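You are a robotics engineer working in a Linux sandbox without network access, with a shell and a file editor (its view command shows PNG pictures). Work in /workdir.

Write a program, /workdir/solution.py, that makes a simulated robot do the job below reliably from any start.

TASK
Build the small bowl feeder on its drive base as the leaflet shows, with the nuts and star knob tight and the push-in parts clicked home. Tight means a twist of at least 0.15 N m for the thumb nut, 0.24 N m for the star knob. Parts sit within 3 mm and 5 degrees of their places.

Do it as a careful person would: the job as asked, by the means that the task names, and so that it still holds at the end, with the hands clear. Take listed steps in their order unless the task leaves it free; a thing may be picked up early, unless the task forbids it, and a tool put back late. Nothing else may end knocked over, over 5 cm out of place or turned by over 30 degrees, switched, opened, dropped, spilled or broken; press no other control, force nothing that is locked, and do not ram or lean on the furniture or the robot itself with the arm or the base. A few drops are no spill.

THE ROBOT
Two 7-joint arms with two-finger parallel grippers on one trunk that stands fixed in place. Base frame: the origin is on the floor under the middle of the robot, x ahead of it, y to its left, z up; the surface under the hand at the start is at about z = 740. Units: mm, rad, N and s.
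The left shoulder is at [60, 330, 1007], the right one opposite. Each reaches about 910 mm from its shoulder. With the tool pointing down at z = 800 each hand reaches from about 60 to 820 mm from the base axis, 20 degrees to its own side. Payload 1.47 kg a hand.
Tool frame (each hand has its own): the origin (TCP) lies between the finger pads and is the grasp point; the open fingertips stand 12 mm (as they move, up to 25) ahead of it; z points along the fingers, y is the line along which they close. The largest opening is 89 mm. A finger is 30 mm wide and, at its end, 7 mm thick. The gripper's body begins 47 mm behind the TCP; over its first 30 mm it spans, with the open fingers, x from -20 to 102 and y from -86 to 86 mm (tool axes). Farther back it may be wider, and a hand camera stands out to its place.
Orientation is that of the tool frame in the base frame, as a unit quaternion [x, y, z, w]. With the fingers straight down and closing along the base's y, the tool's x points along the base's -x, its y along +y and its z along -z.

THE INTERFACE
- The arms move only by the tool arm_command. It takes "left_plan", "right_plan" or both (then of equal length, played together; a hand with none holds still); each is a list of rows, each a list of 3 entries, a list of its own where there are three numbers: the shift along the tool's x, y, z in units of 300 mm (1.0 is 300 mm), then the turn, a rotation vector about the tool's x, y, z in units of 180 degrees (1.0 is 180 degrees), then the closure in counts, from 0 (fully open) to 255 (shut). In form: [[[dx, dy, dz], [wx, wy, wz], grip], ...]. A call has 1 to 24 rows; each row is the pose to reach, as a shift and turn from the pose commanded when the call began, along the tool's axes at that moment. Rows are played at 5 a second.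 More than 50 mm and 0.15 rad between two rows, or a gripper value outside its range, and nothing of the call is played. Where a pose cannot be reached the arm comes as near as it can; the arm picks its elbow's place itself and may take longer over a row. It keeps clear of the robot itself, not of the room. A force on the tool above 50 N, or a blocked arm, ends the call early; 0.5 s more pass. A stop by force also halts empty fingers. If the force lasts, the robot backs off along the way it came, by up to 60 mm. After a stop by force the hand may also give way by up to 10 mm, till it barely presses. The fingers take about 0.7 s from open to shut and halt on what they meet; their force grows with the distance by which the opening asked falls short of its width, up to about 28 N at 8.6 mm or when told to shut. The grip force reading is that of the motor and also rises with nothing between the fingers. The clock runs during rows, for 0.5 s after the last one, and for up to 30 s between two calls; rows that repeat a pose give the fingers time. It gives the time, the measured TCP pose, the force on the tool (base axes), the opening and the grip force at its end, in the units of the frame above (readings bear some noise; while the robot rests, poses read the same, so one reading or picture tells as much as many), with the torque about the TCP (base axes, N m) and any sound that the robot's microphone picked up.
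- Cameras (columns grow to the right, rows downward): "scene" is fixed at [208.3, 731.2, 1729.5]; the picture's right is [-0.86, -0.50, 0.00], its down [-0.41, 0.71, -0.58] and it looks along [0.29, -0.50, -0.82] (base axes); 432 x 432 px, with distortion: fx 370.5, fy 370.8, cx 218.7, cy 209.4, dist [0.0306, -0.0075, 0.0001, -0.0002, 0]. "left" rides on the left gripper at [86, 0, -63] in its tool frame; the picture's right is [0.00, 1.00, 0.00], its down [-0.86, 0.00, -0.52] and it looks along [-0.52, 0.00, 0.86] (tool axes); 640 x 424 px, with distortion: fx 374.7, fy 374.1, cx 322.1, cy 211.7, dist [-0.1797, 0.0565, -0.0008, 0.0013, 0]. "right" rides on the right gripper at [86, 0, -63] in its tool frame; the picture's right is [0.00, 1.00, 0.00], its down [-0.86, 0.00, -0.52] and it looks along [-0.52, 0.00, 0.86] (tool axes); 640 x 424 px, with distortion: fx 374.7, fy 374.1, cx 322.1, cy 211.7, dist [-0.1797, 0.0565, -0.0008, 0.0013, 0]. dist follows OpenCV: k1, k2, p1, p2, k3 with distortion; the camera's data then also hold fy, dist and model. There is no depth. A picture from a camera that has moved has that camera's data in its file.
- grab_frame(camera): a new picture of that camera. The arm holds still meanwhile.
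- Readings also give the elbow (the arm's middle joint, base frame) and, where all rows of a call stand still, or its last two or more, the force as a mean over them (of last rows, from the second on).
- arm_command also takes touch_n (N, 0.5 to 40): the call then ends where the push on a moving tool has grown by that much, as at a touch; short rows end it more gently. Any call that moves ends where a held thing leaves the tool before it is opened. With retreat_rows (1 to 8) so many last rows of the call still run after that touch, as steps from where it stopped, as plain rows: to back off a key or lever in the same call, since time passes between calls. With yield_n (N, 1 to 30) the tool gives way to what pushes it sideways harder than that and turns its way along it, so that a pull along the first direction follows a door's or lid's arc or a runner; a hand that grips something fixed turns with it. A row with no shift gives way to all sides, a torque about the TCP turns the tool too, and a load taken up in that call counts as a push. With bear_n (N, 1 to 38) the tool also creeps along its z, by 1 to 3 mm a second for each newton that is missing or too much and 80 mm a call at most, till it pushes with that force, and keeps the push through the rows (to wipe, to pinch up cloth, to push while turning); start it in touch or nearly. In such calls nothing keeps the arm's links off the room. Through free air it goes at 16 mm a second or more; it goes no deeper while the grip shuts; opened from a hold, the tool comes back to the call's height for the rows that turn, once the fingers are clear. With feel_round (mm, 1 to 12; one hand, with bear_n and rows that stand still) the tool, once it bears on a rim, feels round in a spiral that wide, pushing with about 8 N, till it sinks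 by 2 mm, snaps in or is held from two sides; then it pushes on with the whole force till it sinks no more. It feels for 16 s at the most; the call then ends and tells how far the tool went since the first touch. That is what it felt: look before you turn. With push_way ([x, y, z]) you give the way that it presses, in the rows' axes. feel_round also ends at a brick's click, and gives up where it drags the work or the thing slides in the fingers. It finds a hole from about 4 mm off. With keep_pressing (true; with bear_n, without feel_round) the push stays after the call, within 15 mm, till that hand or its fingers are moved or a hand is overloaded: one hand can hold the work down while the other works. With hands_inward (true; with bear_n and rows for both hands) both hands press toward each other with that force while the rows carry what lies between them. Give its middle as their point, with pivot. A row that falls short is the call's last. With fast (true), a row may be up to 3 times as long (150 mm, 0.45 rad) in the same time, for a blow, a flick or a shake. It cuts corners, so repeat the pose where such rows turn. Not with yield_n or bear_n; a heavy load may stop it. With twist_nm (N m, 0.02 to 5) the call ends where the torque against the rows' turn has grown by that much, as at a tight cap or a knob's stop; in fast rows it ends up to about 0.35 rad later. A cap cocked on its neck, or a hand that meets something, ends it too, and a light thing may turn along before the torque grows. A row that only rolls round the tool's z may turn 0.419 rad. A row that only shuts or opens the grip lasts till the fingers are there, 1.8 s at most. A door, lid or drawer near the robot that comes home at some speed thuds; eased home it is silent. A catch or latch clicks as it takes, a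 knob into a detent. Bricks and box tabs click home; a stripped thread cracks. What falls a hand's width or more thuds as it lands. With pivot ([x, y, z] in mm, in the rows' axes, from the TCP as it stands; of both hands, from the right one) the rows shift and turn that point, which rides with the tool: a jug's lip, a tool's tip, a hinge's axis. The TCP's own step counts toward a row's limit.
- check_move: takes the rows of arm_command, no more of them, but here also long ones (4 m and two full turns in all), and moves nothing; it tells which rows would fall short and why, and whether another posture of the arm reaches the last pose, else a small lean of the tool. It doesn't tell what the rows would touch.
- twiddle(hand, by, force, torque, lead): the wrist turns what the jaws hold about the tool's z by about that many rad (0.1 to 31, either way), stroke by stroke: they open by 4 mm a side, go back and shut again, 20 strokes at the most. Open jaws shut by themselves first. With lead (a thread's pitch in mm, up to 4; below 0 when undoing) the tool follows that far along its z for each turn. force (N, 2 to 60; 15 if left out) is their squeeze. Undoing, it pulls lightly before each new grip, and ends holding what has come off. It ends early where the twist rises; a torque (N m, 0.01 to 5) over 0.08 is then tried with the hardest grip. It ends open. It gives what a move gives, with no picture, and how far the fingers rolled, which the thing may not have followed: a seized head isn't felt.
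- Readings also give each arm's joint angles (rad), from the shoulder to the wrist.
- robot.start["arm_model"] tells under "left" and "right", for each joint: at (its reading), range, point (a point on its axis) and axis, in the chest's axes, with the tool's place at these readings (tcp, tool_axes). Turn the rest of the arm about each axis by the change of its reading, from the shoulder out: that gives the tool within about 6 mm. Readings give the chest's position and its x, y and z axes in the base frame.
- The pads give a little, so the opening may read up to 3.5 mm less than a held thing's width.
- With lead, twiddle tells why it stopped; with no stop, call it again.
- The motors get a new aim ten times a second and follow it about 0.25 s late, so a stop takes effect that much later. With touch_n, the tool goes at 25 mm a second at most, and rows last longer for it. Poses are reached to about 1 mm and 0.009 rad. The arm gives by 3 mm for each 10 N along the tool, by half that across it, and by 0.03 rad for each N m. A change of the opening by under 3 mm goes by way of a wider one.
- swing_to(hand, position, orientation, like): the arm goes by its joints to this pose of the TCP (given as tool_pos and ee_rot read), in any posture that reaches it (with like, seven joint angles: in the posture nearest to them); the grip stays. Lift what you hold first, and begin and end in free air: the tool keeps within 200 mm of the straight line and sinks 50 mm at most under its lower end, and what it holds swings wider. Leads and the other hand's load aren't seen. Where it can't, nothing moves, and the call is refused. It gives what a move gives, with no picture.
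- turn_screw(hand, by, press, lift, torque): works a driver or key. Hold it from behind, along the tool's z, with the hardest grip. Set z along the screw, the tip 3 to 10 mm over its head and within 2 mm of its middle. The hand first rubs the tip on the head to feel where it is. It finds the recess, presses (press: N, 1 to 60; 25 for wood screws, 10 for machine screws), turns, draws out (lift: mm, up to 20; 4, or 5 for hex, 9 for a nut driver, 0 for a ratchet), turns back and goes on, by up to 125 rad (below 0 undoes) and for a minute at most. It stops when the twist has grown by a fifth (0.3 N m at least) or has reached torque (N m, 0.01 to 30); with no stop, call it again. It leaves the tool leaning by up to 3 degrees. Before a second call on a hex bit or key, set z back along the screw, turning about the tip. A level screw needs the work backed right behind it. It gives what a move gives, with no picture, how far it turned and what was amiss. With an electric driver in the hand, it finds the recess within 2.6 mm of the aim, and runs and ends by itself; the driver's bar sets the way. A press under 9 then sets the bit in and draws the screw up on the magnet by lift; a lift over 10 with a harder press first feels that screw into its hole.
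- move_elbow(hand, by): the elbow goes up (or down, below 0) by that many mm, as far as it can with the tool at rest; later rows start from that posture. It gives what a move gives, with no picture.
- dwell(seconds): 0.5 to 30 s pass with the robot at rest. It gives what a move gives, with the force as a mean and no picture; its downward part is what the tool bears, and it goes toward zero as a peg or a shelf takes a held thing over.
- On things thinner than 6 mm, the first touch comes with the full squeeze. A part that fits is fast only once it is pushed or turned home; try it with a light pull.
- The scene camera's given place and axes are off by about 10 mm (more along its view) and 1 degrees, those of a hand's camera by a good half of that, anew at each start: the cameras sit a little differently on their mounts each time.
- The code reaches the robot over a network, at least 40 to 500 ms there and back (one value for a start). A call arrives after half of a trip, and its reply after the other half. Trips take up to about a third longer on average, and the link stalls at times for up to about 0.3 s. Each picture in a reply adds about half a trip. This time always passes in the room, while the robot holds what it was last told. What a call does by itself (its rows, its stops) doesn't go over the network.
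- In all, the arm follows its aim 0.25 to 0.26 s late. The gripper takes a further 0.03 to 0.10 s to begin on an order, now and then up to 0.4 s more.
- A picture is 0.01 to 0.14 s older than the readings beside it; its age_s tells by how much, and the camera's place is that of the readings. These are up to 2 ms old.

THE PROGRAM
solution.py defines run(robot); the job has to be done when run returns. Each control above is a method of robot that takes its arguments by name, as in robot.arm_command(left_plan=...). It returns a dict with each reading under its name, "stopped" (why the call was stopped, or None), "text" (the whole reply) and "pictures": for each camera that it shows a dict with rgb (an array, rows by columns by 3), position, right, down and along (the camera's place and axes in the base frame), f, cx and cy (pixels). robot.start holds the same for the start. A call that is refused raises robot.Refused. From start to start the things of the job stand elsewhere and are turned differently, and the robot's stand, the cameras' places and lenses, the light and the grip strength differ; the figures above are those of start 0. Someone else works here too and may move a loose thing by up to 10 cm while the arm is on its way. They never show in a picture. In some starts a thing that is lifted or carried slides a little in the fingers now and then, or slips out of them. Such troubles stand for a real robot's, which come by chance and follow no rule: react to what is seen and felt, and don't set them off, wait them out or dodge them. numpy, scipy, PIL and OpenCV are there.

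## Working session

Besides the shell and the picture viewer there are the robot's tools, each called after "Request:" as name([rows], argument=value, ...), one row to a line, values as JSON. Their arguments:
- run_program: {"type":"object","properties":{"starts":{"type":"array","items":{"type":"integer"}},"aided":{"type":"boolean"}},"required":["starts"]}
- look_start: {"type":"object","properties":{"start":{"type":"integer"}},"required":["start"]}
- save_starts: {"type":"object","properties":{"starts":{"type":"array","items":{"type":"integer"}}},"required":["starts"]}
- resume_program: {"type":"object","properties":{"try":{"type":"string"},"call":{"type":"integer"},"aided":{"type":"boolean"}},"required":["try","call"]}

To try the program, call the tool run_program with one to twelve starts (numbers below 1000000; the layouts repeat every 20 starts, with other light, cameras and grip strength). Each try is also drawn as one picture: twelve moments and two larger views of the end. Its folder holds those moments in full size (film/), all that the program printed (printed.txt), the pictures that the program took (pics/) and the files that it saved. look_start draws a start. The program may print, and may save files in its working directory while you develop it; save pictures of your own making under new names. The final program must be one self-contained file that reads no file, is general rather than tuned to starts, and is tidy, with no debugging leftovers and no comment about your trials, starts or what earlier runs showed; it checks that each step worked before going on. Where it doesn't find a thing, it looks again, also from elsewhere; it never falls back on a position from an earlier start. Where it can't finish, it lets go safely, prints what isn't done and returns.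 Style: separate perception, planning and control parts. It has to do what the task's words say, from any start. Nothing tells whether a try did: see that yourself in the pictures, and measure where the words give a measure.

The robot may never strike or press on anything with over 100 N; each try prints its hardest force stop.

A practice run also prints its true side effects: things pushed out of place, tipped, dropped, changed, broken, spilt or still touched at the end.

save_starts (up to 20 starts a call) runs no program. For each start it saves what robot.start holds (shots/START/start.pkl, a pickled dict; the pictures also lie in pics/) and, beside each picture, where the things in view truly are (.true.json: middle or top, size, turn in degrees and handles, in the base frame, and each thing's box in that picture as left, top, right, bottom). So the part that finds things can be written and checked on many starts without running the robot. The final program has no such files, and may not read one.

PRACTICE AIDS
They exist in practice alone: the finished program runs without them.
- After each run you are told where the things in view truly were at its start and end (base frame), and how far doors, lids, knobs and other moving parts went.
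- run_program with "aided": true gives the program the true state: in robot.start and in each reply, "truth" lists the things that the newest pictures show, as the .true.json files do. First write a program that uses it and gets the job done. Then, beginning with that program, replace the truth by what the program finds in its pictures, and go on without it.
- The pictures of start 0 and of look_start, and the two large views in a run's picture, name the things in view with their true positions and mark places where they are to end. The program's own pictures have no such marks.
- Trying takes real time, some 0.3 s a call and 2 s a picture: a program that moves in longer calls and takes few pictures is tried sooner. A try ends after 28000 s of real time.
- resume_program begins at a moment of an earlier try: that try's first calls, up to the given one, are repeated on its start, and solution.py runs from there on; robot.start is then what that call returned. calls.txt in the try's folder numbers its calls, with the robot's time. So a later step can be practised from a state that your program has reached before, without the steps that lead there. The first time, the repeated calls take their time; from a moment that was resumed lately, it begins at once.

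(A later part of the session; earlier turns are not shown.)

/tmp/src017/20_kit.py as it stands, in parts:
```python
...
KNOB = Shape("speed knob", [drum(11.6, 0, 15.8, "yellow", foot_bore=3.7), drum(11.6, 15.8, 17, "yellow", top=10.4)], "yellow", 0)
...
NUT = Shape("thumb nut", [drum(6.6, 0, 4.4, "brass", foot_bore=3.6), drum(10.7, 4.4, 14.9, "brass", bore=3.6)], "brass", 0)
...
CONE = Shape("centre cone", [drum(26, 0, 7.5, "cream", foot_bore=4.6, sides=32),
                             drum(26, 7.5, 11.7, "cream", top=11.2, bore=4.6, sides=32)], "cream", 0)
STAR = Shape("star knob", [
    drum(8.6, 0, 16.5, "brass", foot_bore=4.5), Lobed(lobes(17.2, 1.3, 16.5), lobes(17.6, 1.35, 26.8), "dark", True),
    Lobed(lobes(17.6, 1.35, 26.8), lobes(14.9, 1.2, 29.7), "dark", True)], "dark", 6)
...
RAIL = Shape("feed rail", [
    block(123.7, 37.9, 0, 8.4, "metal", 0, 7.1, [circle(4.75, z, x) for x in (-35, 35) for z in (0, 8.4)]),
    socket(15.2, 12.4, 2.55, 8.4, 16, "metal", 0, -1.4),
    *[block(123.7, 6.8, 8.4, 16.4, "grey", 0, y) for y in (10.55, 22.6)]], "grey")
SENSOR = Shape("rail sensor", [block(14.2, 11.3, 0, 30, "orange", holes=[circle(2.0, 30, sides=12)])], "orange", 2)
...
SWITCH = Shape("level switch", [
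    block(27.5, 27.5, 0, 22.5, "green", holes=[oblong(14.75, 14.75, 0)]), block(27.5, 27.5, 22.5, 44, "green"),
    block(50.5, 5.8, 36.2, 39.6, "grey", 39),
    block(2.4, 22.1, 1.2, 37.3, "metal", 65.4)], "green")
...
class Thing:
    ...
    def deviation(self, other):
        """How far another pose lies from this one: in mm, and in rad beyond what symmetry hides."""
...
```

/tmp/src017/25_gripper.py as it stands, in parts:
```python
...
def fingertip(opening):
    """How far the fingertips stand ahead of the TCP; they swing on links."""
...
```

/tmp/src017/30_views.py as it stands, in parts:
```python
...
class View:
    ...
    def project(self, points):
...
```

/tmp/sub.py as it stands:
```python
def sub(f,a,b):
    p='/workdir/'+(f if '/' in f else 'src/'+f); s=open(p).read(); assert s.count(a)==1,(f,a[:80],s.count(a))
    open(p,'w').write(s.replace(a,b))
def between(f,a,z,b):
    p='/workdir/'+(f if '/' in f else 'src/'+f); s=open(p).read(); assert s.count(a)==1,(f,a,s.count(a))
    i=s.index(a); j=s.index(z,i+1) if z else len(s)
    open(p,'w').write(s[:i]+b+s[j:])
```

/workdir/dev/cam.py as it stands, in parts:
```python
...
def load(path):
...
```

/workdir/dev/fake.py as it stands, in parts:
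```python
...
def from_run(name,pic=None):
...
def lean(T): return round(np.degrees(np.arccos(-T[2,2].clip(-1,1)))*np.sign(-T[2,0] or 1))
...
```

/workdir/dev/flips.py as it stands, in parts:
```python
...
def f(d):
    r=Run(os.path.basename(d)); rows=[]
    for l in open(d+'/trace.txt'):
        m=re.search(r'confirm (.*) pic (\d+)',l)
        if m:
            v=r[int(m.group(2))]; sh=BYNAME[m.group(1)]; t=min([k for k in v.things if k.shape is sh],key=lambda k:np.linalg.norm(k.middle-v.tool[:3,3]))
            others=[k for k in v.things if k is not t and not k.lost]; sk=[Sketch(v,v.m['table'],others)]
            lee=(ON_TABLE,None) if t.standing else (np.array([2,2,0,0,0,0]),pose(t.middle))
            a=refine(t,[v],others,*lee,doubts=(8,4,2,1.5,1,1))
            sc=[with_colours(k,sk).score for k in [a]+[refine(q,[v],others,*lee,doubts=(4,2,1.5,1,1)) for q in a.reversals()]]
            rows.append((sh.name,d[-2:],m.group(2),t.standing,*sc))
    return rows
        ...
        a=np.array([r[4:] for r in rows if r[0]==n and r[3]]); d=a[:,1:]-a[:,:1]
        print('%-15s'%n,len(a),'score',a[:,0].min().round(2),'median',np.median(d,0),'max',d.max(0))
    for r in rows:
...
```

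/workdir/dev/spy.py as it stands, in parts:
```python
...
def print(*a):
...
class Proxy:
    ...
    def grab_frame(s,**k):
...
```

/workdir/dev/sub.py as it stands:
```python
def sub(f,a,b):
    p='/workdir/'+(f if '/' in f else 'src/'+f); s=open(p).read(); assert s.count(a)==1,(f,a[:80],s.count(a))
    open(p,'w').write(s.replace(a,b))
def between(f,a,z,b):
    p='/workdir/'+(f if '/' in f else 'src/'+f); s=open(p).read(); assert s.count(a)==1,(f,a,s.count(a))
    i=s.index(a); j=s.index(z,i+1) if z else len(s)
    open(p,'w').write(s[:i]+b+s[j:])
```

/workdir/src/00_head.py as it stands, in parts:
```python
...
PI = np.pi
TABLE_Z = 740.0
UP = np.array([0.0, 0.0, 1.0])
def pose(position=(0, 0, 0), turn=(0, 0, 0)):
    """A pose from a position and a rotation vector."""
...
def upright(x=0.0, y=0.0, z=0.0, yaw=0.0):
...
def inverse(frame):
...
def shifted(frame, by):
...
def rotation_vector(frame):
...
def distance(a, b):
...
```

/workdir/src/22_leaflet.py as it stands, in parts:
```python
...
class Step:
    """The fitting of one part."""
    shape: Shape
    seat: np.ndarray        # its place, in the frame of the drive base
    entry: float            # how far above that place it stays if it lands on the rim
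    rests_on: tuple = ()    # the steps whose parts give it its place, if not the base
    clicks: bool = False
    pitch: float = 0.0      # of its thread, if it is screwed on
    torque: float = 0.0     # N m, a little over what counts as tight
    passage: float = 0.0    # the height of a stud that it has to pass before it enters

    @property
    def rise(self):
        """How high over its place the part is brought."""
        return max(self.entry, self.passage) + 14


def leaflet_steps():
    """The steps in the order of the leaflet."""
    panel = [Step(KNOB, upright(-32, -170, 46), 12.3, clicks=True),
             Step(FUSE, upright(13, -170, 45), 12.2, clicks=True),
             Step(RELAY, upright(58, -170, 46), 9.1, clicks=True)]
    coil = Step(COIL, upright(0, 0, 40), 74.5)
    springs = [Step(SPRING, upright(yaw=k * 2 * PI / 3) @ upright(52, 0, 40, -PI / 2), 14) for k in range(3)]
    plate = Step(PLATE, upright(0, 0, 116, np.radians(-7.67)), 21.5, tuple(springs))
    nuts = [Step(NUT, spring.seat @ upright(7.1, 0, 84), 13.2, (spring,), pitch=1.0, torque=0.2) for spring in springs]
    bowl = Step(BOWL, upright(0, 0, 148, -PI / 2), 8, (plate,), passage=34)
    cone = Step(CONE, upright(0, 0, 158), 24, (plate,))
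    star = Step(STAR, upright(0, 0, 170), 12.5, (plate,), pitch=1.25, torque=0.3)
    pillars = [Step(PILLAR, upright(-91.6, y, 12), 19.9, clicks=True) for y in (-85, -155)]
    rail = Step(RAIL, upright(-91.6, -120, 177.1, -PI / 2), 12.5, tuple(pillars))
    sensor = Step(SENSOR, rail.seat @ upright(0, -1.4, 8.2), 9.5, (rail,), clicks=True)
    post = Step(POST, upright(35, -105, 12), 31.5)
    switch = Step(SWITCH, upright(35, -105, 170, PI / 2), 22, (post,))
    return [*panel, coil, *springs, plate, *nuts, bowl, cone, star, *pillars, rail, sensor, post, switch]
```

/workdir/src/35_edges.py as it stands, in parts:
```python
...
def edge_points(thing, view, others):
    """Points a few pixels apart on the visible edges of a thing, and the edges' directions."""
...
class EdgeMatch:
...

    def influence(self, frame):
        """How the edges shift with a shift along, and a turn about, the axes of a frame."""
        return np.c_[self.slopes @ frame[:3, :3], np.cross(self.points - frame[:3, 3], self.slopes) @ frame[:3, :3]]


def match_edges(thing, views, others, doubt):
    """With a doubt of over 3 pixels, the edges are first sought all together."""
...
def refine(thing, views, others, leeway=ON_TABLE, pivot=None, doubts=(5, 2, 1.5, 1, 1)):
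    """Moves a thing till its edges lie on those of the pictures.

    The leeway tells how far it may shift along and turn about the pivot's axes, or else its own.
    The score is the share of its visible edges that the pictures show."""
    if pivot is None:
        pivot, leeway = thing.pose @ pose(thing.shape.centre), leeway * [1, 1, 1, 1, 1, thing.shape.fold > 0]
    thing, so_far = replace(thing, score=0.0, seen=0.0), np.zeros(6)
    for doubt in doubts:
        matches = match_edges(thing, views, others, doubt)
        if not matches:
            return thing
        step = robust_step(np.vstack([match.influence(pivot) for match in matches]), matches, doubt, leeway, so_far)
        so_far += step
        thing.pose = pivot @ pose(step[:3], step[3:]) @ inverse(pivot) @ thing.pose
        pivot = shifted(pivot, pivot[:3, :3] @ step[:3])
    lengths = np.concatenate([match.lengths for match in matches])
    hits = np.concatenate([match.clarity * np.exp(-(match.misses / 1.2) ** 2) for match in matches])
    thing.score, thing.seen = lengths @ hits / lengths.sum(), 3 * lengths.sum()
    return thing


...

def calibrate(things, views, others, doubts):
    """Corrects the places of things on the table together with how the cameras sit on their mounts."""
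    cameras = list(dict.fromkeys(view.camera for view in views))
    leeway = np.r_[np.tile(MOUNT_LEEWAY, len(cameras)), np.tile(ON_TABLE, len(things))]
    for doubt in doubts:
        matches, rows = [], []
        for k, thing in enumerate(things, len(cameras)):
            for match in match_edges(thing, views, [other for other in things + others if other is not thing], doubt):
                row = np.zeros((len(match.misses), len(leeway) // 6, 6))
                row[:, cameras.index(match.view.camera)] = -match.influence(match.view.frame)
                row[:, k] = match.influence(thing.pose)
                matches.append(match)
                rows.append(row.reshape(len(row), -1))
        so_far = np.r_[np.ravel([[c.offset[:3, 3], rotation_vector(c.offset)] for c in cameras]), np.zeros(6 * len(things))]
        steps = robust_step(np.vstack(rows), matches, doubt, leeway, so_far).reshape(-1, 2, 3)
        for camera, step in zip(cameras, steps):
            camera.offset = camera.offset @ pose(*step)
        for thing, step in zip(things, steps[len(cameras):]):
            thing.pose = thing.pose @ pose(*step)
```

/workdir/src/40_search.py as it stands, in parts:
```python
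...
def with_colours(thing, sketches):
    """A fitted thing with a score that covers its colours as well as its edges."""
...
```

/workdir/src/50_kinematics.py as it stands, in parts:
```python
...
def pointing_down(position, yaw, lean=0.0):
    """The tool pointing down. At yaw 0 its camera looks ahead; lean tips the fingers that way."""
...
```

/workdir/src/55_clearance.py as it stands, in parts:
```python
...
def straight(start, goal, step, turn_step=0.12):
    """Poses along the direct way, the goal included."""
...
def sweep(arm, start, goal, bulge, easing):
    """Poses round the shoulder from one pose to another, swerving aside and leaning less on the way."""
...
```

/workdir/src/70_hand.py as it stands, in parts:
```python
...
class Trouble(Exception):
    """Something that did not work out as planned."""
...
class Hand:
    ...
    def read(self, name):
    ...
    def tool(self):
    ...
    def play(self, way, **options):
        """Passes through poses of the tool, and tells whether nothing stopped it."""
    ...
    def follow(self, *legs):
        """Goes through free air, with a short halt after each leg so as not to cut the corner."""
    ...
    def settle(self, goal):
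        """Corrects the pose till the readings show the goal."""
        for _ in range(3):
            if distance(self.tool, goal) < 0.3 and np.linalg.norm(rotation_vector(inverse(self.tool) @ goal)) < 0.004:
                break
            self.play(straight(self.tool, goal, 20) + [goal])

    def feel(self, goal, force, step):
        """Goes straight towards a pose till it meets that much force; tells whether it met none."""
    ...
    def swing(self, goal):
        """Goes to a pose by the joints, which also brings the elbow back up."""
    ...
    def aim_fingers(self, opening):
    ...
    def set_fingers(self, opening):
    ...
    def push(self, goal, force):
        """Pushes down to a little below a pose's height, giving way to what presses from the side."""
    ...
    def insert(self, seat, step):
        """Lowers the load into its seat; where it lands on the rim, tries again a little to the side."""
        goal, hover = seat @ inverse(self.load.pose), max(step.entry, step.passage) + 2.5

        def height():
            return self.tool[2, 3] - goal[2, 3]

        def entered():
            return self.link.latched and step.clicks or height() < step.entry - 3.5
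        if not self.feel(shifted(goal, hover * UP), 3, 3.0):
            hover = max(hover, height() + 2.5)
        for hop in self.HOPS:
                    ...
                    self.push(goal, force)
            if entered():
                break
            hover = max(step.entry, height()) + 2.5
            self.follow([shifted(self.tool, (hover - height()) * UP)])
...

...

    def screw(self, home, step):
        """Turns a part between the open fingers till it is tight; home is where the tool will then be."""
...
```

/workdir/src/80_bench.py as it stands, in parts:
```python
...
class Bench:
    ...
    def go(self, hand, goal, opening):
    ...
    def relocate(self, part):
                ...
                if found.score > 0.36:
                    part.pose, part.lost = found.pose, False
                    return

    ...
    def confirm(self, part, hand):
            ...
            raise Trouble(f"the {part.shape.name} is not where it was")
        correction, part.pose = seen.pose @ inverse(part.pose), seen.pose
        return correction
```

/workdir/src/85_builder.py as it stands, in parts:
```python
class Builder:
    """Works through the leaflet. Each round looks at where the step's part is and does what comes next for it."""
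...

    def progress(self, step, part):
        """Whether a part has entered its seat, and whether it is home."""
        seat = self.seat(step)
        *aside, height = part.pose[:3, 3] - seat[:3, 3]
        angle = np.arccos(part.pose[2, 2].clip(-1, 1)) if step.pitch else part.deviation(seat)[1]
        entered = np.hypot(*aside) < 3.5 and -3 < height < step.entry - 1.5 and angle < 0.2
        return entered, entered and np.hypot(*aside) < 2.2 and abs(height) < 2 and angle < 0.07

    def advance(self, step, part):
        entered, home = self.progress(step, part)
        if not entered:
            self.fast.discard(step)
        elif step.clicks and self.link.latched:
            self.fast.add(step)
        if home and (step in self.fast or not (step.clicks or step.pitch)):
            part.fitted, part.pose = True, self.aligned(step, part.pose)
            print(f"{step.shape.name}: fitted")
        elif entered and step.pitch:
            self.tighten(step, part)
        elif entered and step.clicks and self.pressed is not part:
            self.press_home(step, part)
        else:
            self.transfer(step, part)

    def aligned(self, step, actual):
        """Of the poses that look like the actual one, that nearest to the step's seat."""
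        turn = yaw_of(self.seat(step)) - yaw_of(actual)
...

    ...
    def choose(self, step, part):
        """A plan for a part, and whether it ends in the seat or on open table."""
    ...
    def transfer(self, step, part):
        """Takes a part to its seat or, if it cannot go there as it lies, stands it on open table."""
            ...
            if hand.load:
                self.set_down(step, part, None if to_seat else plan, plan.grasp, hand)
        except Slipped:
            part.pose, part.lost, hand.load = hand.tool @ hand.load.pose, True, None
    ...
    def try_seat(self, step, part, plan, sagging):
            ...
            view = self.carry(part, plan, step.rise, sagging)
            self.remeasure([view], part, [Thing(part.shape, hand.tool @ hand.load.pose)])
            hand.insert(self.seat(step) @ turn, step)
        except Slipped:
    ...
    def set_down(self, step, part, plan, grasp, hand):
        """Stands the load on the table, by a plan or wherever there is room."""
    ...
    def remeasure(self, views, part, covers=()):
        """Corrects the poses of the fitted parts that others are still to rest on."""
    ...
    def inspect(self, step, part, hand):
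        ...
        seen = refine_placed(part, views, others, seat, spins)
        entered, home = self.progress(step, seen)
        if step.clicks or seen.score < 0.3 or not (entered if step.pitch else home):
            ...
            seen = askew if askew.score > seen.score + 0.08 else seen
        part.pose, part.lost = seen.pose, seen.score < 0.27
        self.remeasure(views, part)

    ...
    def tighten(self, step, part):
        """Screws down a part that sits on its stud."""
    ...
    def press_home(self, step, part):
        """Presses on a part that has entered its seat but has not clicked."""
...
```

View /workdir/v/a.png

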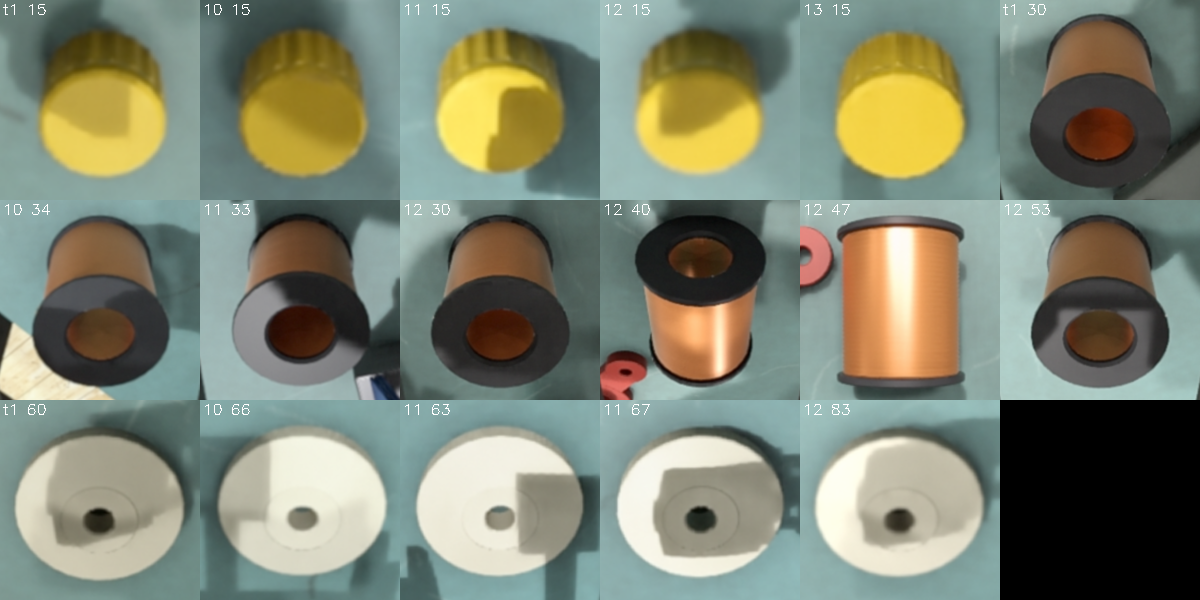

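```bash
cd /workdir && python - <<'E'
exec(open('/workdir/dev/sub.py').read())
sub('35_edges.py','''    def influence(self, frame):''','''    @property
    def hits(self):
        return self.clarity * np.exp(-(self.misses / 1.2) ** 2)

    def influence(self, frame):''')
sub('35_edges.py','''    hits = np.concatenate([match.clarity * np.exp(-(match.misses / 1.2) ** 2) for match in matches])
''','''    hits = np.concatenate([match.hits for match in matches])
''')
sub('35_edges.py','''def calibrate(''','''def telling_edges(thing, rival, views, others):
    """How far the pictures bear out those edges of a thing that a rival pose of it lacks; below 0 they speak against it."""
    evidence = 0.0
    for match in match_edges(thing, views, others, 1):
        pixels, theirs = match.view.project(match.points), match.view.project(edge_points(rival, match.view, others)[0])
        own = np.linalg.norm(pixels[:, None] - theirs, axis=2).min(1, initial=99) > 4
        evidence += (own * match.lengths) @ (match.hits - 0.3)
    return evidence


def calibrate(''')
E
cd dev; python - <<'E'
s=open('flips.py').read()
s=s.replace("""            sc=[with_colours(k,sk).score for k in [a]+[refine(q,[v],others,*lee,doubts=(4,2,1.5,1,1)) for q in a.reversals()]]
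""","""            R=[refine(q,[v],others,*lee,doubts=(4,2,1.5,1,1)) for q in a.reversals()]
            sc=[0]+[telling_edges(q,a,[v],others)-telling_edges(a,q,[v],others) for q in R]+[q.score-a.score for q in R]
""").replace("'score',a[:,0].min().round(2),","")
open('flips.py','w').write(s)
E
OMP_NUM_THREADS=1 python flips.py
```

```text
armature plate  11 median [-320.27 -292.87 -290.9    -0.51   -0.47   -0.49] max [-251.48 -218.2  -237.41   -0.43   -0.43   -0.43]
centre cone     16 median [-65.9  -65.9    0.    -0.33  -0.33  -0.  ] max [ 2.39  2.39  0.   -0.25 -0.25  0.  ]
feed rail       10 median [-192.36 -199.7  -141.75   -0.24   -0.25   -0.37] max [-153.85 -156.98 -112.38   -0.15   -0.16   -0.3 ]
feeder bowl     11 median [-410.03 -309.83 -196.85   -0.37   -0.37   -0.32] max [-230.74 -248.04 -164.52   -0.33   -0.31   -0.25]
fuse            12 median [-10.1  -10.1    0.    -0.32  -0.32   0.  ] max [-5.92 -5.92  0.   -0.27 -0.27  0.  ]
level switch    8 median [ -49.15 -127.09 -155.22   -0.23   -0.44   -0.41] max [ -20.81 -109.63 -124.16   -0.21   -0.34   -0.31]
magnet coil     13 median [ 0.  0.  0. -0. -0.  0.] max [0.   0.   0.   0.01 0.01 0.  ]
rail pillar     22 median [-21.36 -21.36   0.    -0.18  -0.18   0.  ] max [-10.69 -10.69   0.    -0.09  -0.09   0.01]
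rail sensor     12 median [-7.33 -7.33  0.   -0.   -0.   -0.  ] max [5.45 5.45 0.   0.11 0.11 0.  ]
relay           11 median [-17.08 -17.08   0.    -0.1   -0.1   -0.  ] max [-11.91 -11.91   0.    -0.06  -0.06   0.  ]
speed knob      13 median [-4.79 -4.79  0.   -0.05 -0.05  0.  ] max [-3.43 -3.43  0.    0.02  0.02  0.  ]
spring pack     34 median [-78.42 -65.63 -57.55  -0.46  -0.43  -0.36] max [-48.48 -43.21 -38.33  -0.31  -0.33  -0.28]
square post     8 median [0. 0. 0. 0. 0. 0.] max [0. 0. 0. 0. 0. 0.]
star knob       11 median [-85.05 -85.05   0.    -0.35  -0.35   0.  ] max [-50.08 -50.08   0.    -0.24  -0.24   0.  ]
thumb nut       33 median [-10.   -10.     0.    -0.38  -0.38   0.  ] max [-3.63 -3.63  0.   -0.23 -0.23  0.01]
('rail sensor', 't1', '80', np.True_) [ 0.   -8.32 -8.32  0.   -0.02 -0.02 -0.  ]
('rail pillar', '10', '85', np.False_) [ 0.   -7.33 -7.33  0.   -0.04 -0.04  0.  ]
('rail sensor', '10', '93', np.True_) [ 0.   -4.24 -4.24  0.    0.02  0.02 -0.  ]
('rail sensor', '11', '87', np.True_) [ 0.   -6.96 -6.96  0.    0.    0.    0.  ]
('rail sensor', '11', '99', np.False_) [ 0.    5.37  5.37  0.    0.09  0.09 -0.  ]
('rail sensor', '11', '102', np.True_) [0.   3.5  3.5  0.   0.11 0.11 0.  ]
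('magnet coil', '12', '40', np.False_) [ 0.    0.    0.    0.    0.03  0.03 -0.  ]
('magnet coil', '12', '47', np.False_) [ 0.  0.  0.  0. -0. -0.  0.]
('rail sensor', '12', '110', np.True_) [ 0.   -4.87 -4.87  0.   -0.   -0.   -0.  ]
('rail sensor', '12', '124', np.False_) [ 0.    5.62  5.62  0.    0.13  0.13 -0.  ]
('rail sensor', '12', '127', np.True_) [ 0.    5.45  5.45  0.    0.11  0.11 -0.  ]
('rail sensor', '14', '80', np.True_) [ 0.   -9.09 -9.09  0.   -0.02 -0.02  0.  ]
('rail sensor', 't3', '104', np.True_) [ 0.   -6.17 -6.17  0.   -0.   -0.    0.  ]
('rail sensor', 't4', '80', np.True_) [ 0.   -9.48 -9.48  0.   -0.01 -0.01 -0.  ]
('rail sensor', 't6', '87', np.True_) [ 0.   -8.94 -8.94  0.   -0.03 -0.03 -0.  ]
('square post', 't6', '99', np.False_) [ 0.  0.  0.  0. -0. -0.  0.]
('rail sensor', 't7', '86', np.True_) [ 0.   -7.71 -7.71  0.   -0.01 -0.01  0.  ]
('rail sensor', 't8', '85', np.True_) [  0.   -10.43 -10.43   0.    -0.02  -0.02   0.  ]
```

```bash
cd /workdir && python - <<'E'
exec(open('/workdir/dev/sub.py').read())
sub('35_edges.py','''def calibrate(''','''def reversed_fit(thing, views, others):
    """The fit of a thing the other way round, if the pictures speak for that; else None."""
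    for rival in thing.reversals():
        rival = refine(rival, views, others, np.array([2, 2, 0, 0, 0, 0]), pose(thing.middle), (4, 2, 1.5, 1, 1))
        if rival.score > thing.score - 0.05 and telling_edges(rival, thing, views, others) > telling_edges(thing, rival, views, others) + 2:
            return rival
    return None


def calibrate(''')
sub('80_bench.py','''        correction, part.pose = seen.pose @ inverse(part.pose), seen.pose
''','''        if other_way := reversed_fit(seen, views, others):
            part.pose = other_way.pose
            raise Trouble(f"the {part.shape.name} lies the other way round")
        correction, part.pose = seen.pose @ inverse(part.pose), seen.pose
''')
sub('70_hand.py','if distance(self.tool, goal) < 0.3 and np.linalg.norm(rotation_vector(inverse(self.tool) @ goal)) < 0.004:',
 'if distance(self.tool, goal) < 0.5 and np.linalg.norm(rotation_vector(inverse(self.tool) @ goal)) < 0.006:')
between('70_hand.py','''            if entered():
                break
''','    def screw(','''            if entered() and (step.pitch or self.push_home(goal, step.clicks)):
                return
            if height() < 2.5:
                raise Trouble(f"the {step.shape.name} went down without a click")
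            hover = max(step.entry, height()) + 2.5
            self.follow([shifted(self.tool, (hover - height()) * UP)])
        raise Trouble(f"the {step.shape.name} did not find its seat")

    def push_home(self, goal, clicks):
        """Pushes ever harder till the load is down; tells whether it may be let go, which takes the click if one is due."""
        for force in (8, 12, 16, 20, 26):
            self.push(goal, force)
            if self.link.latched if clicks else self.tool[2, 3] < goal[2, 3] + 2.5:
                return True
        return not clicks

    def press(self, goal):
        """Presses straight down with shut fingertips, which stand just over a part, till it clicks or goes no deeper."""
        self.feel(shifted(goal, -2 * UP), 3, 3.0)
        for force in (12, 20, 26):
            self.feel(shifted(goal, -(2 + self.GIVE[2] * force) * UP), force, 1.5)
            if self.link.latched:
                break

''')
sub('22_leaflet.py','upright(0, -1.4, 8.2), 9.5,','upright(0, -1.4, 8.2), 8.2,')
E
grep -n "pressed\|fast" src/85_builder.py
```

```text
10:        self.parts, self.fast = {}, set()       # each step's part; the steps whose part has clicked or is tight
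12:        self.staged = self.pressed = None       # the part last set down on the way; that last pressed on
80:            self.fast.discard(step)
82:            self.fast.add(step)
83:        if home and (step in self.fast or not (step.clicks or step.pitch)):
88:        elif entered and step.clicks and self.pressed is not part:
137:        self.fast.discard(step)
138:        self.pressed, self.link.latched = None, self.link.latched and at_seat
254:            self.fast.add(step)
265:        self.pressed = part
266:        self.fast.add(step)
```

```bash
cd /workdir && python - <<'E'
exec(open('/workdir/dev/sub.py').read())
sub('70_hand.py','''            if height() < 2.5:
                raise Trouble(f"the {step.shape.name} went down without a click")
''','')
between('70_hand.py','    def push_home(','    def press(','''    def push_home(self, goal, clicks):
        """Pushes ever harder till the load is down or has clicked. Tells whether it may be let go."""
        for force in (8, 12, 16, 20, 26):
            self.push(goal, force)
            down = self.tool[2, 3] < goal[2, 3] + 2.5
            if self.link.latched if clicks else down:
                return True
        return down or not clicks

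''')
sub('70_hand.py','''        goal, hover = seat @ inverse(self.load.pose), max(step.entry, step.passage) + 2.5
''','''        goal, hover = seat @ inverse(self.load.pose), max(step.entry, step.passage) + 2.5
        self.link.latched = False
''')
between('85_builder.py','    def progress(','    def aligned(','''    def progress(self, step, part):
        """Whether a part has entered its seat, whether it sits square in it, and whether it is home."""
        seat = self.seat(step)
        *aside, height = part.pose[:3, 3] - seat[:3, 3]
        angle = np.arccos(part.pose[2, 2].clip(-1, 1)) if step.pitch else part.deviation(seat)[1]
        entered = np.hypot(*aside) < 3.5 and -3 < height < step.entry - 1.5 and angle < 0.2
        square = entered and np.hypot(*aside) < 2.2 and angle < 0.07
        return entered, square, square and abs(height) < 2

    def advance(self, step, part):
        entered, square, home = self.progress(step, part)
        if not entered:
            self.fast.discard(step)
        elif step.clicks and self.link.latched:
            self.fast.add(step)
        if home and (step in self.fast or not (step.clicks or step.pitch)):
            part.fitted, part.pose = True, self.aligned(step, part.pose)
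            print(f"{step.shape.name}: fitted")
        elif entered and step.pitch:
            self.tighten(step, part)
        elif square and step.clicks and part.score > 0.37 and self.pressed is not part:
            self.press_home(step, part)
        else:
            self.transfer(step, part)

''')
sub('85_builder.py','entered, home = self.progress(step, seen)','entered, _, home = self.progress(step, seen)')
sub('85_builder.py','''        part.pose, part.lost = seen.pose, seen.score < 0.27
''','''        part.pose, part.score, part.lost = seen.pose, seen.score, seen.score < 0.27
''')
sub('80_bench.py','''                    part.pose, part.lost = found.pose, False
''','''                    part.pose, part.score, part.lost = found.pose, found.score, False
''')
sub('85_builder.py','''        self.pressed = part
        self.fast.add(step)
''','''        self.pressed = part
''')
sub('85_builder.py','''            self.remeasure([view], part, [Thing(part.shape, hand.tool @ hand.load.pose)])
''','''            if hand.load.deviation(inverse(plan.grasp.pose))[1] > 0.25:
                raise Trouble("it has swung in the fingers")
            self.remeasure([view], part, [Thing(part.shape, hand.tool @ hand.load.pose)])
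''')
sub('85_builder.py','''                self.set_down(step, part, None if to_seat else plan, plan.grasp, hand)
''','''                self.set_down(step, part, None if to_seat else plan, replace(plan.grasp, pose=inverse(hand.load.pose)), hand)
''')
E
sed -n '/def transfer/,/def remeasure/p' src/85_builder.py | head -5; grep -n "fast" src/85_builder.py
```

```text
    def transfer(self, step, part):
        """Takes a part to its seat or, if it cannot go there as it lies, stands it on open table."""
        (plan, to_seat), at_seat = self.choose(step, part), self.at_seat(step, part)
        hand, sagging = self.hands[plan.arm], np.hypot(*(part.middle - plan.pick[:3, 3])[:2]) > 40
        self.pick_up(part, plan)
10:        self.parts, self.fast = {}, set()       # each step's part; the steps whose part has clicked or is tight
81:            self.fast.discard(step)
83:            self.fast.add(step)
84:        if home and (step in self.fast or not (step.clicks or step.pitch)):
138:        self.fast.discard(step)
257:            self.fast.add(step)
```

```bash
cd /workdir && for n in 3 6 11 1 10; do echo == $n; awk '/pick centre cone/{f=1} /centre cone: fitted/{f=0} f' runs/018_start$n/trace.txt | grep -vE "identify|check|feel|seated|placed" | cut -c1-190; done; grep -n "stopped\|slip" runs/018_start3/calls.txt | head -3; sed -n 436,446p runs/018_start3/calls.txt | cut -c1-260
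```

```text
== 3
 434  1262 pick centre cone [ 726.5 -307.4    0. ] tilt 0 yaw -0 right cost 0.2 grip 0.0 lean 0 -> 0 to [530.4 154.8 158. ] tilt 0 yaw 166
 437  1274   confirm centre cone pic 72 [-0.2  0.2 -0. ] 0.67
 443  1282   gripped 51.0
 444  1285    call arm_command None stopped in row 8 (right hand): the held thing left the tool; the commanded pose is now the 
 444  1285 ## centre cone: the centre cone slipped out of the fingers; trying again
 444  1285   relocate centre cone pic 73 [ 714.7 -198.    31.1] tilt 0 yaw 126
 452  1301   relocated centre cone [ 726.8 -299.6    0. ] tilt 0 yaw 0 pic 75 
 452  1301 pick centre cone [ 726.8 -299.6    0. ] tilt 0 yaw 0 right cost 0.2 grip 0.0 lean 0 -> 0 to [530.4 154.8 158. ] tilt 0 yaw 166
 457  1320   confirm centre cone pic 76 [-0.2  0.2 -0. ] 0.67
 462  1328   gripped 49.6
 463  1331    call arm_command None stopped in row 10 (right hand): the held thing left the tool; the commanded pose is now th 
 463  1331 ## centre cone: the centre cone slipped out of the fingers; trying again
 463  1331   relocate centre cone pic 77 [ 712.1 -166.6   60. ] tilt 1 yaw 131
 470  1346   relocated centre cone [ 720.8 -223.8    0. ] tilt 0 yaw -0 pic 79 
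 470  1346 pick centre cone [ 720.8 -223.8    0. ] tilt 0 yaw -0 right cost 0.2 grip 0.0 lean 0 -> 0 to [530.4 154.8 158. ] tilt 0 yaw 166
 476  1364   confirm centre cone pic 80 [-0.1  0.1 -0. ] 0.68
 482  1373   gripped 50.8
 483  1375    call arm_command None stopped in row 8 (right hand): the held thing left the tool; the commanded pose is now the 
 483  1375 ## centre cone: the centre cone slipped out of the fingers; trying again
 483  1375   relocate centre cone pic 81 [ 701.7 -138.4   80. ] tilt 0 yaw 139
 490  1390   relocated centre cone [ 716.5 -175.7    0. ] tilt 0 yaw 0 pic 83 
 490  1390 pick centre cone [ 716.5 -175.7    0. ] tilt 0 yaw 0 right cost 0.2 grip 0.0 lean 0 -> 0 to [530.4 154.8 158. ] tilt 0 yaw 166
 495  1414   confirm centre cone pic 84 [-0.2  0.1  0. ] 0.68
 501  1422   gripped 50.9
 504  1428   held pic 85 [0. 0. 0.] [ 0.  0. -0.] 0.39 1303
 514  1441   inspect [ 0.8  0.1 -0. ] angle 0.0  (np.True_, np.True_) 
== 6
 359  1206 pick centre cone [ 586.6 -188.4    0. ] tilt 0 yaw -0 right cost 1.0 grip 0.0 lean 0 -> 0 to [579.9 104.8 158. ] tilt 0 yaw -120
 362  1218   confirm centre cone pic 63 [-0.5 -0.1 -0. ] 0.77
 368  1228   gripped 50.0
 369  1231    call arm_command None stopped in row 7 (right hand): the held thing left the tool; the commanded pose is now the 
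 369  1231 ## centre cone: the centre cone slipped out of the fingers; trying again
 369  1231   relocate centre cone pic 64 [ 585.  -188.2  101.3] tilt 0 yaw -152
 376  1249   relocated centre cone [ 578.  -171.2    0. ] tilt 0 yaw -0 pic 66 
 376  1249 pick centre cone [ 578.  -171.2    0. ] tilt 0 yaw -0 right cost 0.4 grip 0.0 lean 0 -> 0 to [579.9 104.8 158. ] tilt 0 yaw -135
 379  1273   confirm centre cone pic 67 [-0.2 -0.4  0. ] 0.75
 384  1282   gripped 51.5
 386  1287   held pic 68 [-0. -0.  0.] [-0.  0.  0.] 0.43 1508
 397  1305   inspect [ 0.3 -0.5 -0. ] angle 0.0  (np.True_, np.True_) 
== 11
 376  1150 pick centre cone [ 687.1 -291.2    0. ] tilt 0 yaw -1 right cost 0.0 grip 0.0 lean 0 -> 0 to [480.  105.7 158. ] tilt 0 yaw -14
 381  1165   confirm centre cone pic 63 [-0.1 -0.1  0. ] 0.80
 387  1174   gripped 52.2
 388  1176    call arm_command None stopped in row 10 (right hand): the held thing left the tool; the commanded pose is now th 
 388  1176 ## centre cone: the centre cone slipped out of the fingers; trying again
 388  1176   relocate centre cone pic 64 [ 649.2 -136.6   15.2] tilt 0 yaw -45
 398  1199   relocated centre cone [ 678.5 -233.9    0. ] tilt 0 yaw -0 pic 66 
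 398  1199 pick centre cone [ 678.5 -233.9    0. ] tilt 0 yaw -0 right cost 0.0 grip 0.0 lean 0 -> 0 to [480.  105.7 158. ] tilt 0 yaw -104
 400  1213   confirm centre cone pic 67 [-0.3 -0.1  0. ] 0.75
 405  1221   gripped 51.9
 408  1227   held pic 68 [ 0. -0.  0.] [-0. -0. -0.] 0.43 1339
 419  1244   inspect [1.1 0.9 0. ] angle 0.0  (np.True_, np.True_) 
== 1
 364  1172 pick centre cone [ 767.8 -299.5    0. ] tilt 0 yaw -0 right cost 0.2 grip 0.0 lean 0 -> 0 to [579.9   4.8 158. ] tilt 0 yaw -119
 370  1194   confirm centre cone pic 60 [-1. -0. -0.] 0.66
 375  1202   gripped 52.0
 378  1209   held pic 61 [0. 0. 0.] [ 0. -0. -0.] 0.40 1384
 388  1224   inspect [ 0.3 -0.  -0. ] angle 0.0  (np.True_, np.True_) 
== 10
 405  1244 pick centre cone [ 480.  -169.7    0. ] tilt 0 yaw 2 right cost 0.0 grip 0.0 lean 0 -> 0 to [530.1 104.1 158. ] tilt 0 yaw -15
 410  1260   confirm centre cone pic 66 [ 0.2  0.5 -0. ] 0.75
 416  1268   gripped 51.6
 419  1275   held pic 67 [-0.  0.  0.] [ 0. -0.  0.] 0.50 1340
 429  1289   inspect [ 0.7 -1.5 -0. ] angle 0.0  (np.True_, np.True_) 
436 1274.3 s arm_command
437 1274.4 s grab_frame
438 1275.4 s arm_command
439 1278.0 s arm_command
440 1279.0 s arm_command
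441 1279.9 s arm_command
442 1280.9 s arm_command
443 1282.5 s arm_command
444 1284.9 s arm_command
445 1286.6 s arm_command
446 1287.7 s arm_command
```

```bash
cd /workdir && grep -h "left the tool" runs/018_*/trace.txt | cut -c1-70; cat dev/build.py; cat > dev/x_cone.py <<'E'
def run(robot):
    b=Builder(robot)
    for h in b.hands.values(): h.swing(h.arm.waiting)
    h=b.bench.hands[1]
    c=None
    for y in (-330,-150):
        h.follow(sweep(h.arm,h.tool,pointing_down([600,y,1080],PI),0,0)[1:])
        tr=robot.grab_frame(camera='right')['truth']
        c=c or next((t for t in tr if t['name']=='centre cone'),None)
    print(c)
    x,y=c['centre'][:2]
    def at(tip,w): return pointing_down([x,y,TABLE_Z+tip+fingertip(w)],PI+0.5)
    h.aim_fingers(62); h.follow([at(200,62)],[at(30,62)])
    h.feel(at(-5,62),3,1.0); print('touch: tip at',round(h.tool[2,3]-fingertip(h.opening)-TABLE_Z,2),h.opening,h.read('ft_force'))
    for tip in (3.5,2.5,1.7,1.0,0.3,-0.5):
        h.follow([at(8,52)]); h.feel(at(tip,52),5,5); h.settle(at(tip,52))
        h.set_fingers(0); z=h.tool[2,3]-fingertip(52)-TABLE_Z; w=[h.opening]; f=h.read('ft_force')
        for k in range(3):
            h.play(straight(h.tool,at(12,52),24)*5); w.append(h.opening)
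        h.feel(at(tip-1,52),2.5,2.5); z2=h.tool[2,3]-fingertip(52)-TABLE_Z
        print('tip %.1f real %.1f'%(tip,z),'widths',w,'F',f,'grip',h.read('grip_force'),'down at %.1f'%z2)
        h.set_fingers(62)
    h.follow([at(200,62)])
E
python dev/build.py dev/x_cone.py
```

```text
 502  1577    call arm_command None stopped in row 13 (right hand): th
 388  1176    call arm_command None stopped in row 10 (right hand): th
 225   479    call arm_command None stopped in row 18 (left hand): the
 192   413    call arm_command None stopped in row 8 (left hand): the 
 444  1285    call arm_command None stopped in row 8 (right hand): the
 463  1331    call arm_command None stopped in row 10 (right hand): th
 483  1375    call arm_command None stopped in row 8 (right hand): the
 369  1231    call arm_command None stopped in row 7 (right hand): the
import glob,sys
text=''
for f in sorted(glob.glob('/workdir/src/*.py'))+sys.argv[1:]:
    text+=open(f).read().strip('\n')+'\n\n\n'
open('/workdir/solution.py','w').write(text.rstrip('\n')+'\n')
compile(text,'solution.py','exec'); print(text.count('\n'),'lines')
2131 lines
```

Request:
run_program(starts=[3,6,11], aided=true)

```text
start 3: the program ran to its end; ended at 104 s after 75 calls; force stops 0; side effects: none; picture: runs/019_start3/film.png
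truly, at the start (base frame, mm): magnet coil middle [585.0, 310.0, 768.0], turned -98.0 degrees; leaf spring pack middle [457.0, 327.0, 788.0], turned -87.0 degrees; leaf spring pack middle [359.0, 262.0, 788.0], turned -79.0 degrees; leaf spring pack middle [684.0, 159.0, 788.0], turned -18.0 degrees; armature plate middle [342.0, 473.0, 773.0], turned 58.0 degrees; feeder bowl middle [538.0, 492.0, 767.0], turned 73.0 degrees; centre cone middle [727.0, -308.0, 746.0], turned 52.0 degrees; feed rail middle [419.0, -440.0, 748.0], turned -4.0 degrees; square post middle [615.0, -270.0, 834.0], turned -90.0 degrees; level switch middle [333.0, 137.0, 762.0], turned -26.0 degrees; thumb nut middle [531.0, -331.0, 747.0], turned 49.0 degrees; thumb nut middle [461.0, -83.0, 747.0], turned 96.0 degrees; thumb nut middle [374.0, -41.0, 747.0], turned 37.0 degrees; star knob middle [405.0, -194.0, 755.0], turned -177.0 degrees; rail pillar middle [615.0, -150.0, 833.0], turned -90.0 degrees; rail pillar middle [615.0, -210.0, 833.0], turned -90.0 degrees
truly, at the end (base frame, mm): magnet coil middle [585.0, 310.0, 768.0], turned -98.0 degrees; leaf spring pack middle [457.0, 327.0, 788.0], turned -87.0 degrees; leaf spring pack middle [359.0, 262.0, 788.0], turned -79.0 degrees; leaf spring pack middle [684.0, 159.0, 788.0], turned -18.0 degrees; armature plate middle [342.0, 473.0, 773.0], turned 58.0 degrees; feeder bowl middle [538.0, 492.0, 767.0], turned 73.0 degrees; centre cone middle [727.0, -307.0, 746.0], turned 53.0 degrees; feed rail middle [419.0, -440.0, 748.0], turned -4.0 degrees; square post middle [615.0, -270.0, 834.0], turned -90.0 degrees; level switch middle [333.0, 137.0, 762.0], turned -26.0 degrees; thumb nut middle [531.0, -331.0, 747.0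], turned 49.0 degrees; thumb nut middle [461.0, -83.0, 747.0], turned 96.0 degrees; thumb nut middle [374.0, -41.0, 747.0], turned 37.0 degrees; star knob middle [405.0, -194.0, 755.0], turned -177.0 degrees; rail pillar middle [615.0, -150.0, 833.0], turned -90.0 degrees; rail pillar middle [615.0, -210.0, 833.0], turned -90.0 degrees
{'name': 'centre cone', 'centre': [727.0, -308.0, 746.0], 'size': [52.0, 49.0, 12.0], 'yaw': 52.0, 'tilt': 0, 'foot_top_z': [740.0, 752.0]}
touch: tip at 0.57 61.9 [0.0, -0.4, 0.8]
tip 3.5 real 3.3 widths [51.6, 51.6, 51.6, 51.6] F [-0.3, -0.1, 0.4] grip 27.9 down at 3.2
tip 2.5 real 2.6 widths [51.5, 51.5, 51.5, 51.5] F [0.4, -1.3, -0.1] grip 27.3 down at 2.3
tip 1.7 real 1.4 widths [51.7, 51.7, 51.7, 51.7] F [0.4, 0.6, 0.1] grip 27.9 down at 1.4
tip 1.0 real 1.1 widths [51.7, 51.7, 51.7, 51.7] F [0.1, -0.8, -0.6] grip 28.5 down at 1.0
tip 0.3 real 0.8 widths [51.7, 51.7, 51.7, 51.7] F [0.3, 0.5, 0.6] grip 27.6 down at 0.9
tip -0.5 real 0.6 widths [51.6, 51.6, 51.6, 51.6] F [0.8, -0.3, 2.2] grip 27.8 down at 0.9

start 6: the program ran to its end; ended at 122 s after 77 calls; force stops 0; side effects: none; picture: runs/019_start6/film.png
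truly, at the start (base frame, mm): magnet coil middle [716.0, 223.0, 768.0], turned -166.0 degrees; leaf spring pack middle [503.0, 380.0, 788.0], turned 52.0 degrees; leaf spring pack middle [413.0, 205.0, 788.0], turned 150.0 degrees; leaf spring pack middle [721.0, 138.0, 788.0], turned -172.0 degrees; armature plate middle [446.0, 494.0, 773.0], turned 162.0 degrees; feeder bowl middle [669.0, 426.0, 767.0], turned -1.0 degrees; centre cone middle [586.0, -188.0, 746.0], turned 67.0 degrees; feed rail middle [452.0, -193.0, 748.0], turned -112.0 degrees; square post middle [665.0, -320.0, 834.0], turned -90.0 degrees; level switch middle [748.0, -179.0, 762.0], turned -50.0 degrees; thumb nut middle [373.0, -148.0, 747.0], turned -31.0 degrees; thumb nut middle [423.0, 17.0, 747.0], turned -146.0 degrees; thumb nut middle [503.0, -468.0, 747.0], turned 66.0 degrees; star knob middle [620.0, -370.0, 755.0], turned 15.0 degrees; rail pillar middle [665.0, -200.0, 833.0], turned -90.0 degrees; rail pillar middle [665.0, -260.0, 833.0], turned -90.0 degrees
truly, at the end (base frame, mm): magnet coil middle [716.0, 223.0, 768.0], turned -166.0 degrees; leaf spring pack middle [503.0, 380.0, 788.0], turned 52.0 degrees; leaf spring pack middle [413.0, 205.0, 788.0], turned 150.0 degrees; leaf spring pack middle [721.0, 138.0, 788.0], turned -172.0 degrees; armature plate middle [446.0, 494.0, 773.0], turned 162.0 degrees; feeder bowl middle [669.0, 426.0, 767.0], turned -1.0 degrees; centre cone middle [585.0, -189.0, 746.0], turned 65.0 degrees; feed rail middle [452.0, -193.0, 748.0], turned -112.0 degrees; square post middle [665.0, -320.0, 834.0], turned -90.0 degrees; level switch middle [748.0, -179.0, 762.0], turned -50.0 degrees; thumb nut middle [373.0, -148.0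, 747.0], turned -31.0 degrees; thumb nut middle [423.0, 17.0, 747.0], turned -146.0 degrees; thumb nut middle [503.0, -468.0, 747.0], turned 66.0 degrees; star knob middle [620.0, -370.0, 755.0], turned 15.0 degrees; rail pillar middle [665.0, -200.0, 833.0], turned -90.0 degrees; rail pillar middle [665.0, -260.0, 833.0], turned -90.0 degrees
{'name': 'centre cone', 'centre': [586.0, -188.0, 746.0], 'size': [52.0, 49.0, 12.0], 'yaw': 67.0, 'tilt': 0, 'foot_top_z': [740.0, 752.0]}
touch: tip at 0.79 62.0 [0.5, 0.9, 0.3]
tip 3.5 real 3.8 widths [49.6, 49.6, 49.6, 49.6] F [-1.1, -0.4, 0.1] grip 21.9 down at 4.0
tip 2.5 real 2.1 widths [49.8, 49.8, 49.8, 49.8] F [-0.8, 0.3, 0.7] grip 21.9 down at 2.3
tip 1.7 real 1.1 widths [49.5, 49.5, 49.5, 49.5] F [0.1, 0.1, 0.2] grip 21.9 down at 1.2
tip 1.0 real 1.3 widths [49.1, 49.1, 49.1, 49.1] F [0.4, 0.1, 0.1] grip 21.7 down at 1.4
tip 0.3 real 1.2 widths [49.4, 49.4, 49.4, 49.4] F [-0.6, 0.0, 3.0] grip 22.1 down at 1.1
tip -0.5 real 1.2 widths [49.1, 49.1, 49.1, 49.1] F [0.6, -1.7, 3.2] grip 21.5 down at 1.1

start 11: the program ran to its end; ended at 106 s after 74 calls; force stops 0; side effects: none; picture: runs/019_start11/film.png
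truly, at the start (base frame, mm): magnet coil middle [634.0, 238.0, 768.0], turned 32.0 degrees; leaf spring pack middle [380.0, 233.0, 788.0], turned 3.0 degrees; leaf spring pack middle [266.0, 115.0, 788.0], turned -153.0 degrees; leaf spring pack middle [563.0, 228.0, 788.0], turned -106.0 degrees; armature plate middle [318.0, 399.0, 773.0], turned -43.0 degrees; feeder bowl middle [531.0, 443.0, 767.0], turned 137.0 degrees; centre cone middle [687.0, -291.0, 746.0], turned -116.0 degrees; feed rail middle [472.0, -451.0, 748.0], turned -85.0 degrees; square post middle [565.0, -320.0, 834.0], turned -90.0 degrees; level switch middle [652.0, 1.0, 762.0], turned 32.0 degrees; thumb nut middle [446.0, -116.0, 747.0], turned 101.0 degrees; thumb nut middle [349.0, -278.0, 747.0], turned 130.0 degrees; thumb nut middle [647.0, -428.0, 747.0], turned 124.0 degrees; star knob middle [459.0, -306.0, 755.0], turned -101.0 degrees; rail pillar middle [565.0, -200.0, 833.0], turned -90.0 degrees; rail pillar middle [565.0, -260.0, 833.0], turned -90.0 degrees
truly, at the end (base frame, mm): magnet coil middle [634.0, 238.0, 768.0], turned 32.0 degrees; leaf spring pack middle [380.0, 233.0, 788.0], turned 3.0 degrees; leaf spring pack middle [266.0, 115.0, 788.0], turned -153.0 degrees; leaf spring pack middle [563.0, 228.0, 788.0], turned -106.0 degrees; armature plate middle [318.0, 399.0, 773.0], turned -43.0 degrees; feeder bowl middle [531.0, 443.0, 767.0], turned 137.0 degrees; centre cone middle [684.0, -391.0, 746.0], turned -122.0 degrees; feed rail middle [472.0, -451.0, 748.0], turned -85.0 degrees; square post middle [565.0, -320.0, 834.0], turned -90.0 degrees; level switch middle [652.0, 1.0, 762.0], turned 32.0 degrees; thumb nut middle [446.0, -116.0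, 747.0], turned 101.0 degrees; thumb nut middle [349.0, -278.0, 747.0], turned 130.0 degrees; thumb nut middle [647.0, -428.0, 747.0], turned 124.0 degrees; star knob middle [459.0, -306.0, 755.0], turned -101.0 degrees; rail pillar middle [565.0, -200.0, 833.0], turned -90.0 degrees; rail pillar middle [565.0, -260.0, 833.0], turned -90.0 degrees
{'name': 'centre cone', 'centre': [687.0, -291.0, 746.0], 'size': [52.0, 49.0, 12.0], 'yaw': -116.0, 'tilt': 0, 'foot_top_z': [740.0, 752.0]}
touch: tip at 0.69 62.0 [0.3, -0.2, 0.3]
tip 3.5 real 3.7 widths [0.0, 0.0, 0.0, 0.0] F [0.2, -0.3, 0.4] grip 22.5 down at 2.5
tip 2.5 real 2.5 widths [0.0, 0.0, 0.0, 0.0] F [-0.8, -0.5, 0.5] grip 22.2 down at 2.5
tip 1.7 real 2.5 widths [0.0, 0.0, 0.0, 0.0] F [-0.6, 0.3, 4.0] grip 22.6 down at 2.3
tip 1.0 real 2.4 widths [0.1, 0.1, 0.1, 0.1] F [-1.6, -0.4, 3.8] grip 23.0 down at 2.5
tip 0.3 real 2.2 widths [0.0, 0.0, 0.0, 0.0] F [-0.5, 0.2, 2.4] grip 22.4 down at 2.3
tip -0.5 real 2.2 widths [0.0, 0.0, 0.0, 0.0] F [0.3, 0.7, 4.1] grip 22.5 down at 2.5
```

```bash
cd /workdir/dev; cat > t1.py <<'E'
from fake import *
def pz(T): return '%s tilt %.0f'%((T[:3,3]-[0,0,740]).round(),np.degrees(np.arccos(T[2,2].clip(-1,1))))
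b=from_run('018_start12',109)
for sh in (SENSOR,KNOB,NUT,CONE,STAR,SWITCH,RAIL):
    step=[s for s in b.steps if s.shape is sh][0]; part=[t for t in b.bench.things if t.shape is sh][0]; home=part.pose
    part.pose=upright(400,-420,740,0.4); part.pose=part.reversals()[0].pose
    t0=time.time()
    try:
        p,s=b.choose(step,part); print(sh.name,'seat' if s else 'table','cost %.1f lean %d -> %d'%(p.cost,lean(p.pick),lean(p.goal)),pz(p.goal@inverse(p.grasp.pose)),'%.0fs'%(time.time()-t0))
    except Trouble as e: print(sh.name,e)
    part.pose=home; part.lost=False
E
OMP_NUM_THREADS=1 python t1.py; sed -n 1,60p ../runs/019_start3/film.png >/dev/null; cd ..; python dev/build.py dev/spy.py
```

```text
2177 linesTraceback (most recent call last):
  File "/workdir/dev/t1.py", line 9, in <module>
    p,s=b.choose(step,part); print(sh.name,'seat' if s else 'table','cost %.1f lean %d -> %d'%(p.cost,lean(p.pick),lean(p.goal)),pz(p.goal@inverse(p.grasp.pose)),'%.0fs'%(time.time()-t0))
        ~~~~~~~~^^^^^^^^^^^
  File "/workdir/src/85_builder.py", line 121, in choose
    planner, seat = self.planner(part), self.seat(step)
                                        ~~~~~~~~~^^^^^^
  File "/workdir/src/85_builder.py", line 64, in seat
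    real = np.vstack([place(self.parts[under].pose, top) for under, top in zip(step.rests_on, tops)])
                            ~~~~~~~~~~^^^^^^^
KeyError: Step(shape=Shape(name='feed rail', solids=[<lib.Solid object at 0x7fa5cad70e50>, <lib.Solid object at 0x7fa5cad71050>, <lib.Solid object at 0x7fa5cad71150>, <lib.Solid object at 0x7fa5cad711d0>], key='grey', fold=1, plain=True), seat=array([[   0. ,    1. ,    0. ,  -91.6],
       [  -1. ,    0. ,    0. , -120. ],
       [   0. ,    0. ,    1. ,  177.1],
       [   0. ,    0. ,    0. ,    1. ]]), entry=12.5, rests_on=(Step(shape=Shape(name='rail pillar', solids=[<lib.Solid object at 0x7fa5cad70ed0>, <lib.Solid object at 0x7fa5cad710d0>], key='grey', fold=0, plain=True), seat=array([[  1. ,  -0. ,   0. , -91.6],
       [  0. ,   1. ,   0. , -85. ],
       [  0. ,   0. ,   1. ,  12. ],
       [  0. ,   0. ,   0. ,   1. ]]), entry=19.9, rests_on=(), clicks=True, pitch=0.0, torque=0.0, passage=0.0), Step(shape=Shape(name='rail pillar', solids=[<lib.Solid object at 0x7fa5cad70ed0>, <lib.Solid object at 0x7fa5cad710d0>], key='grey', fold=0, plain=True), seat=array([[   1. ,   -0. ,    0. ,  -91.6],
       [   0. ,    1. ,    0. , -155. ],
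       [   0. ,    0. ,    1. ,   12. ],
       [   0. ,    0. ,    0. ,    1. ]]), entry=19.9, rests_on=(), clicks=True, pitch=0.0, torque=0.0, passage=0.0)), clicks=False, pitch=0.0, torque=0.0, passage=0.0)
```

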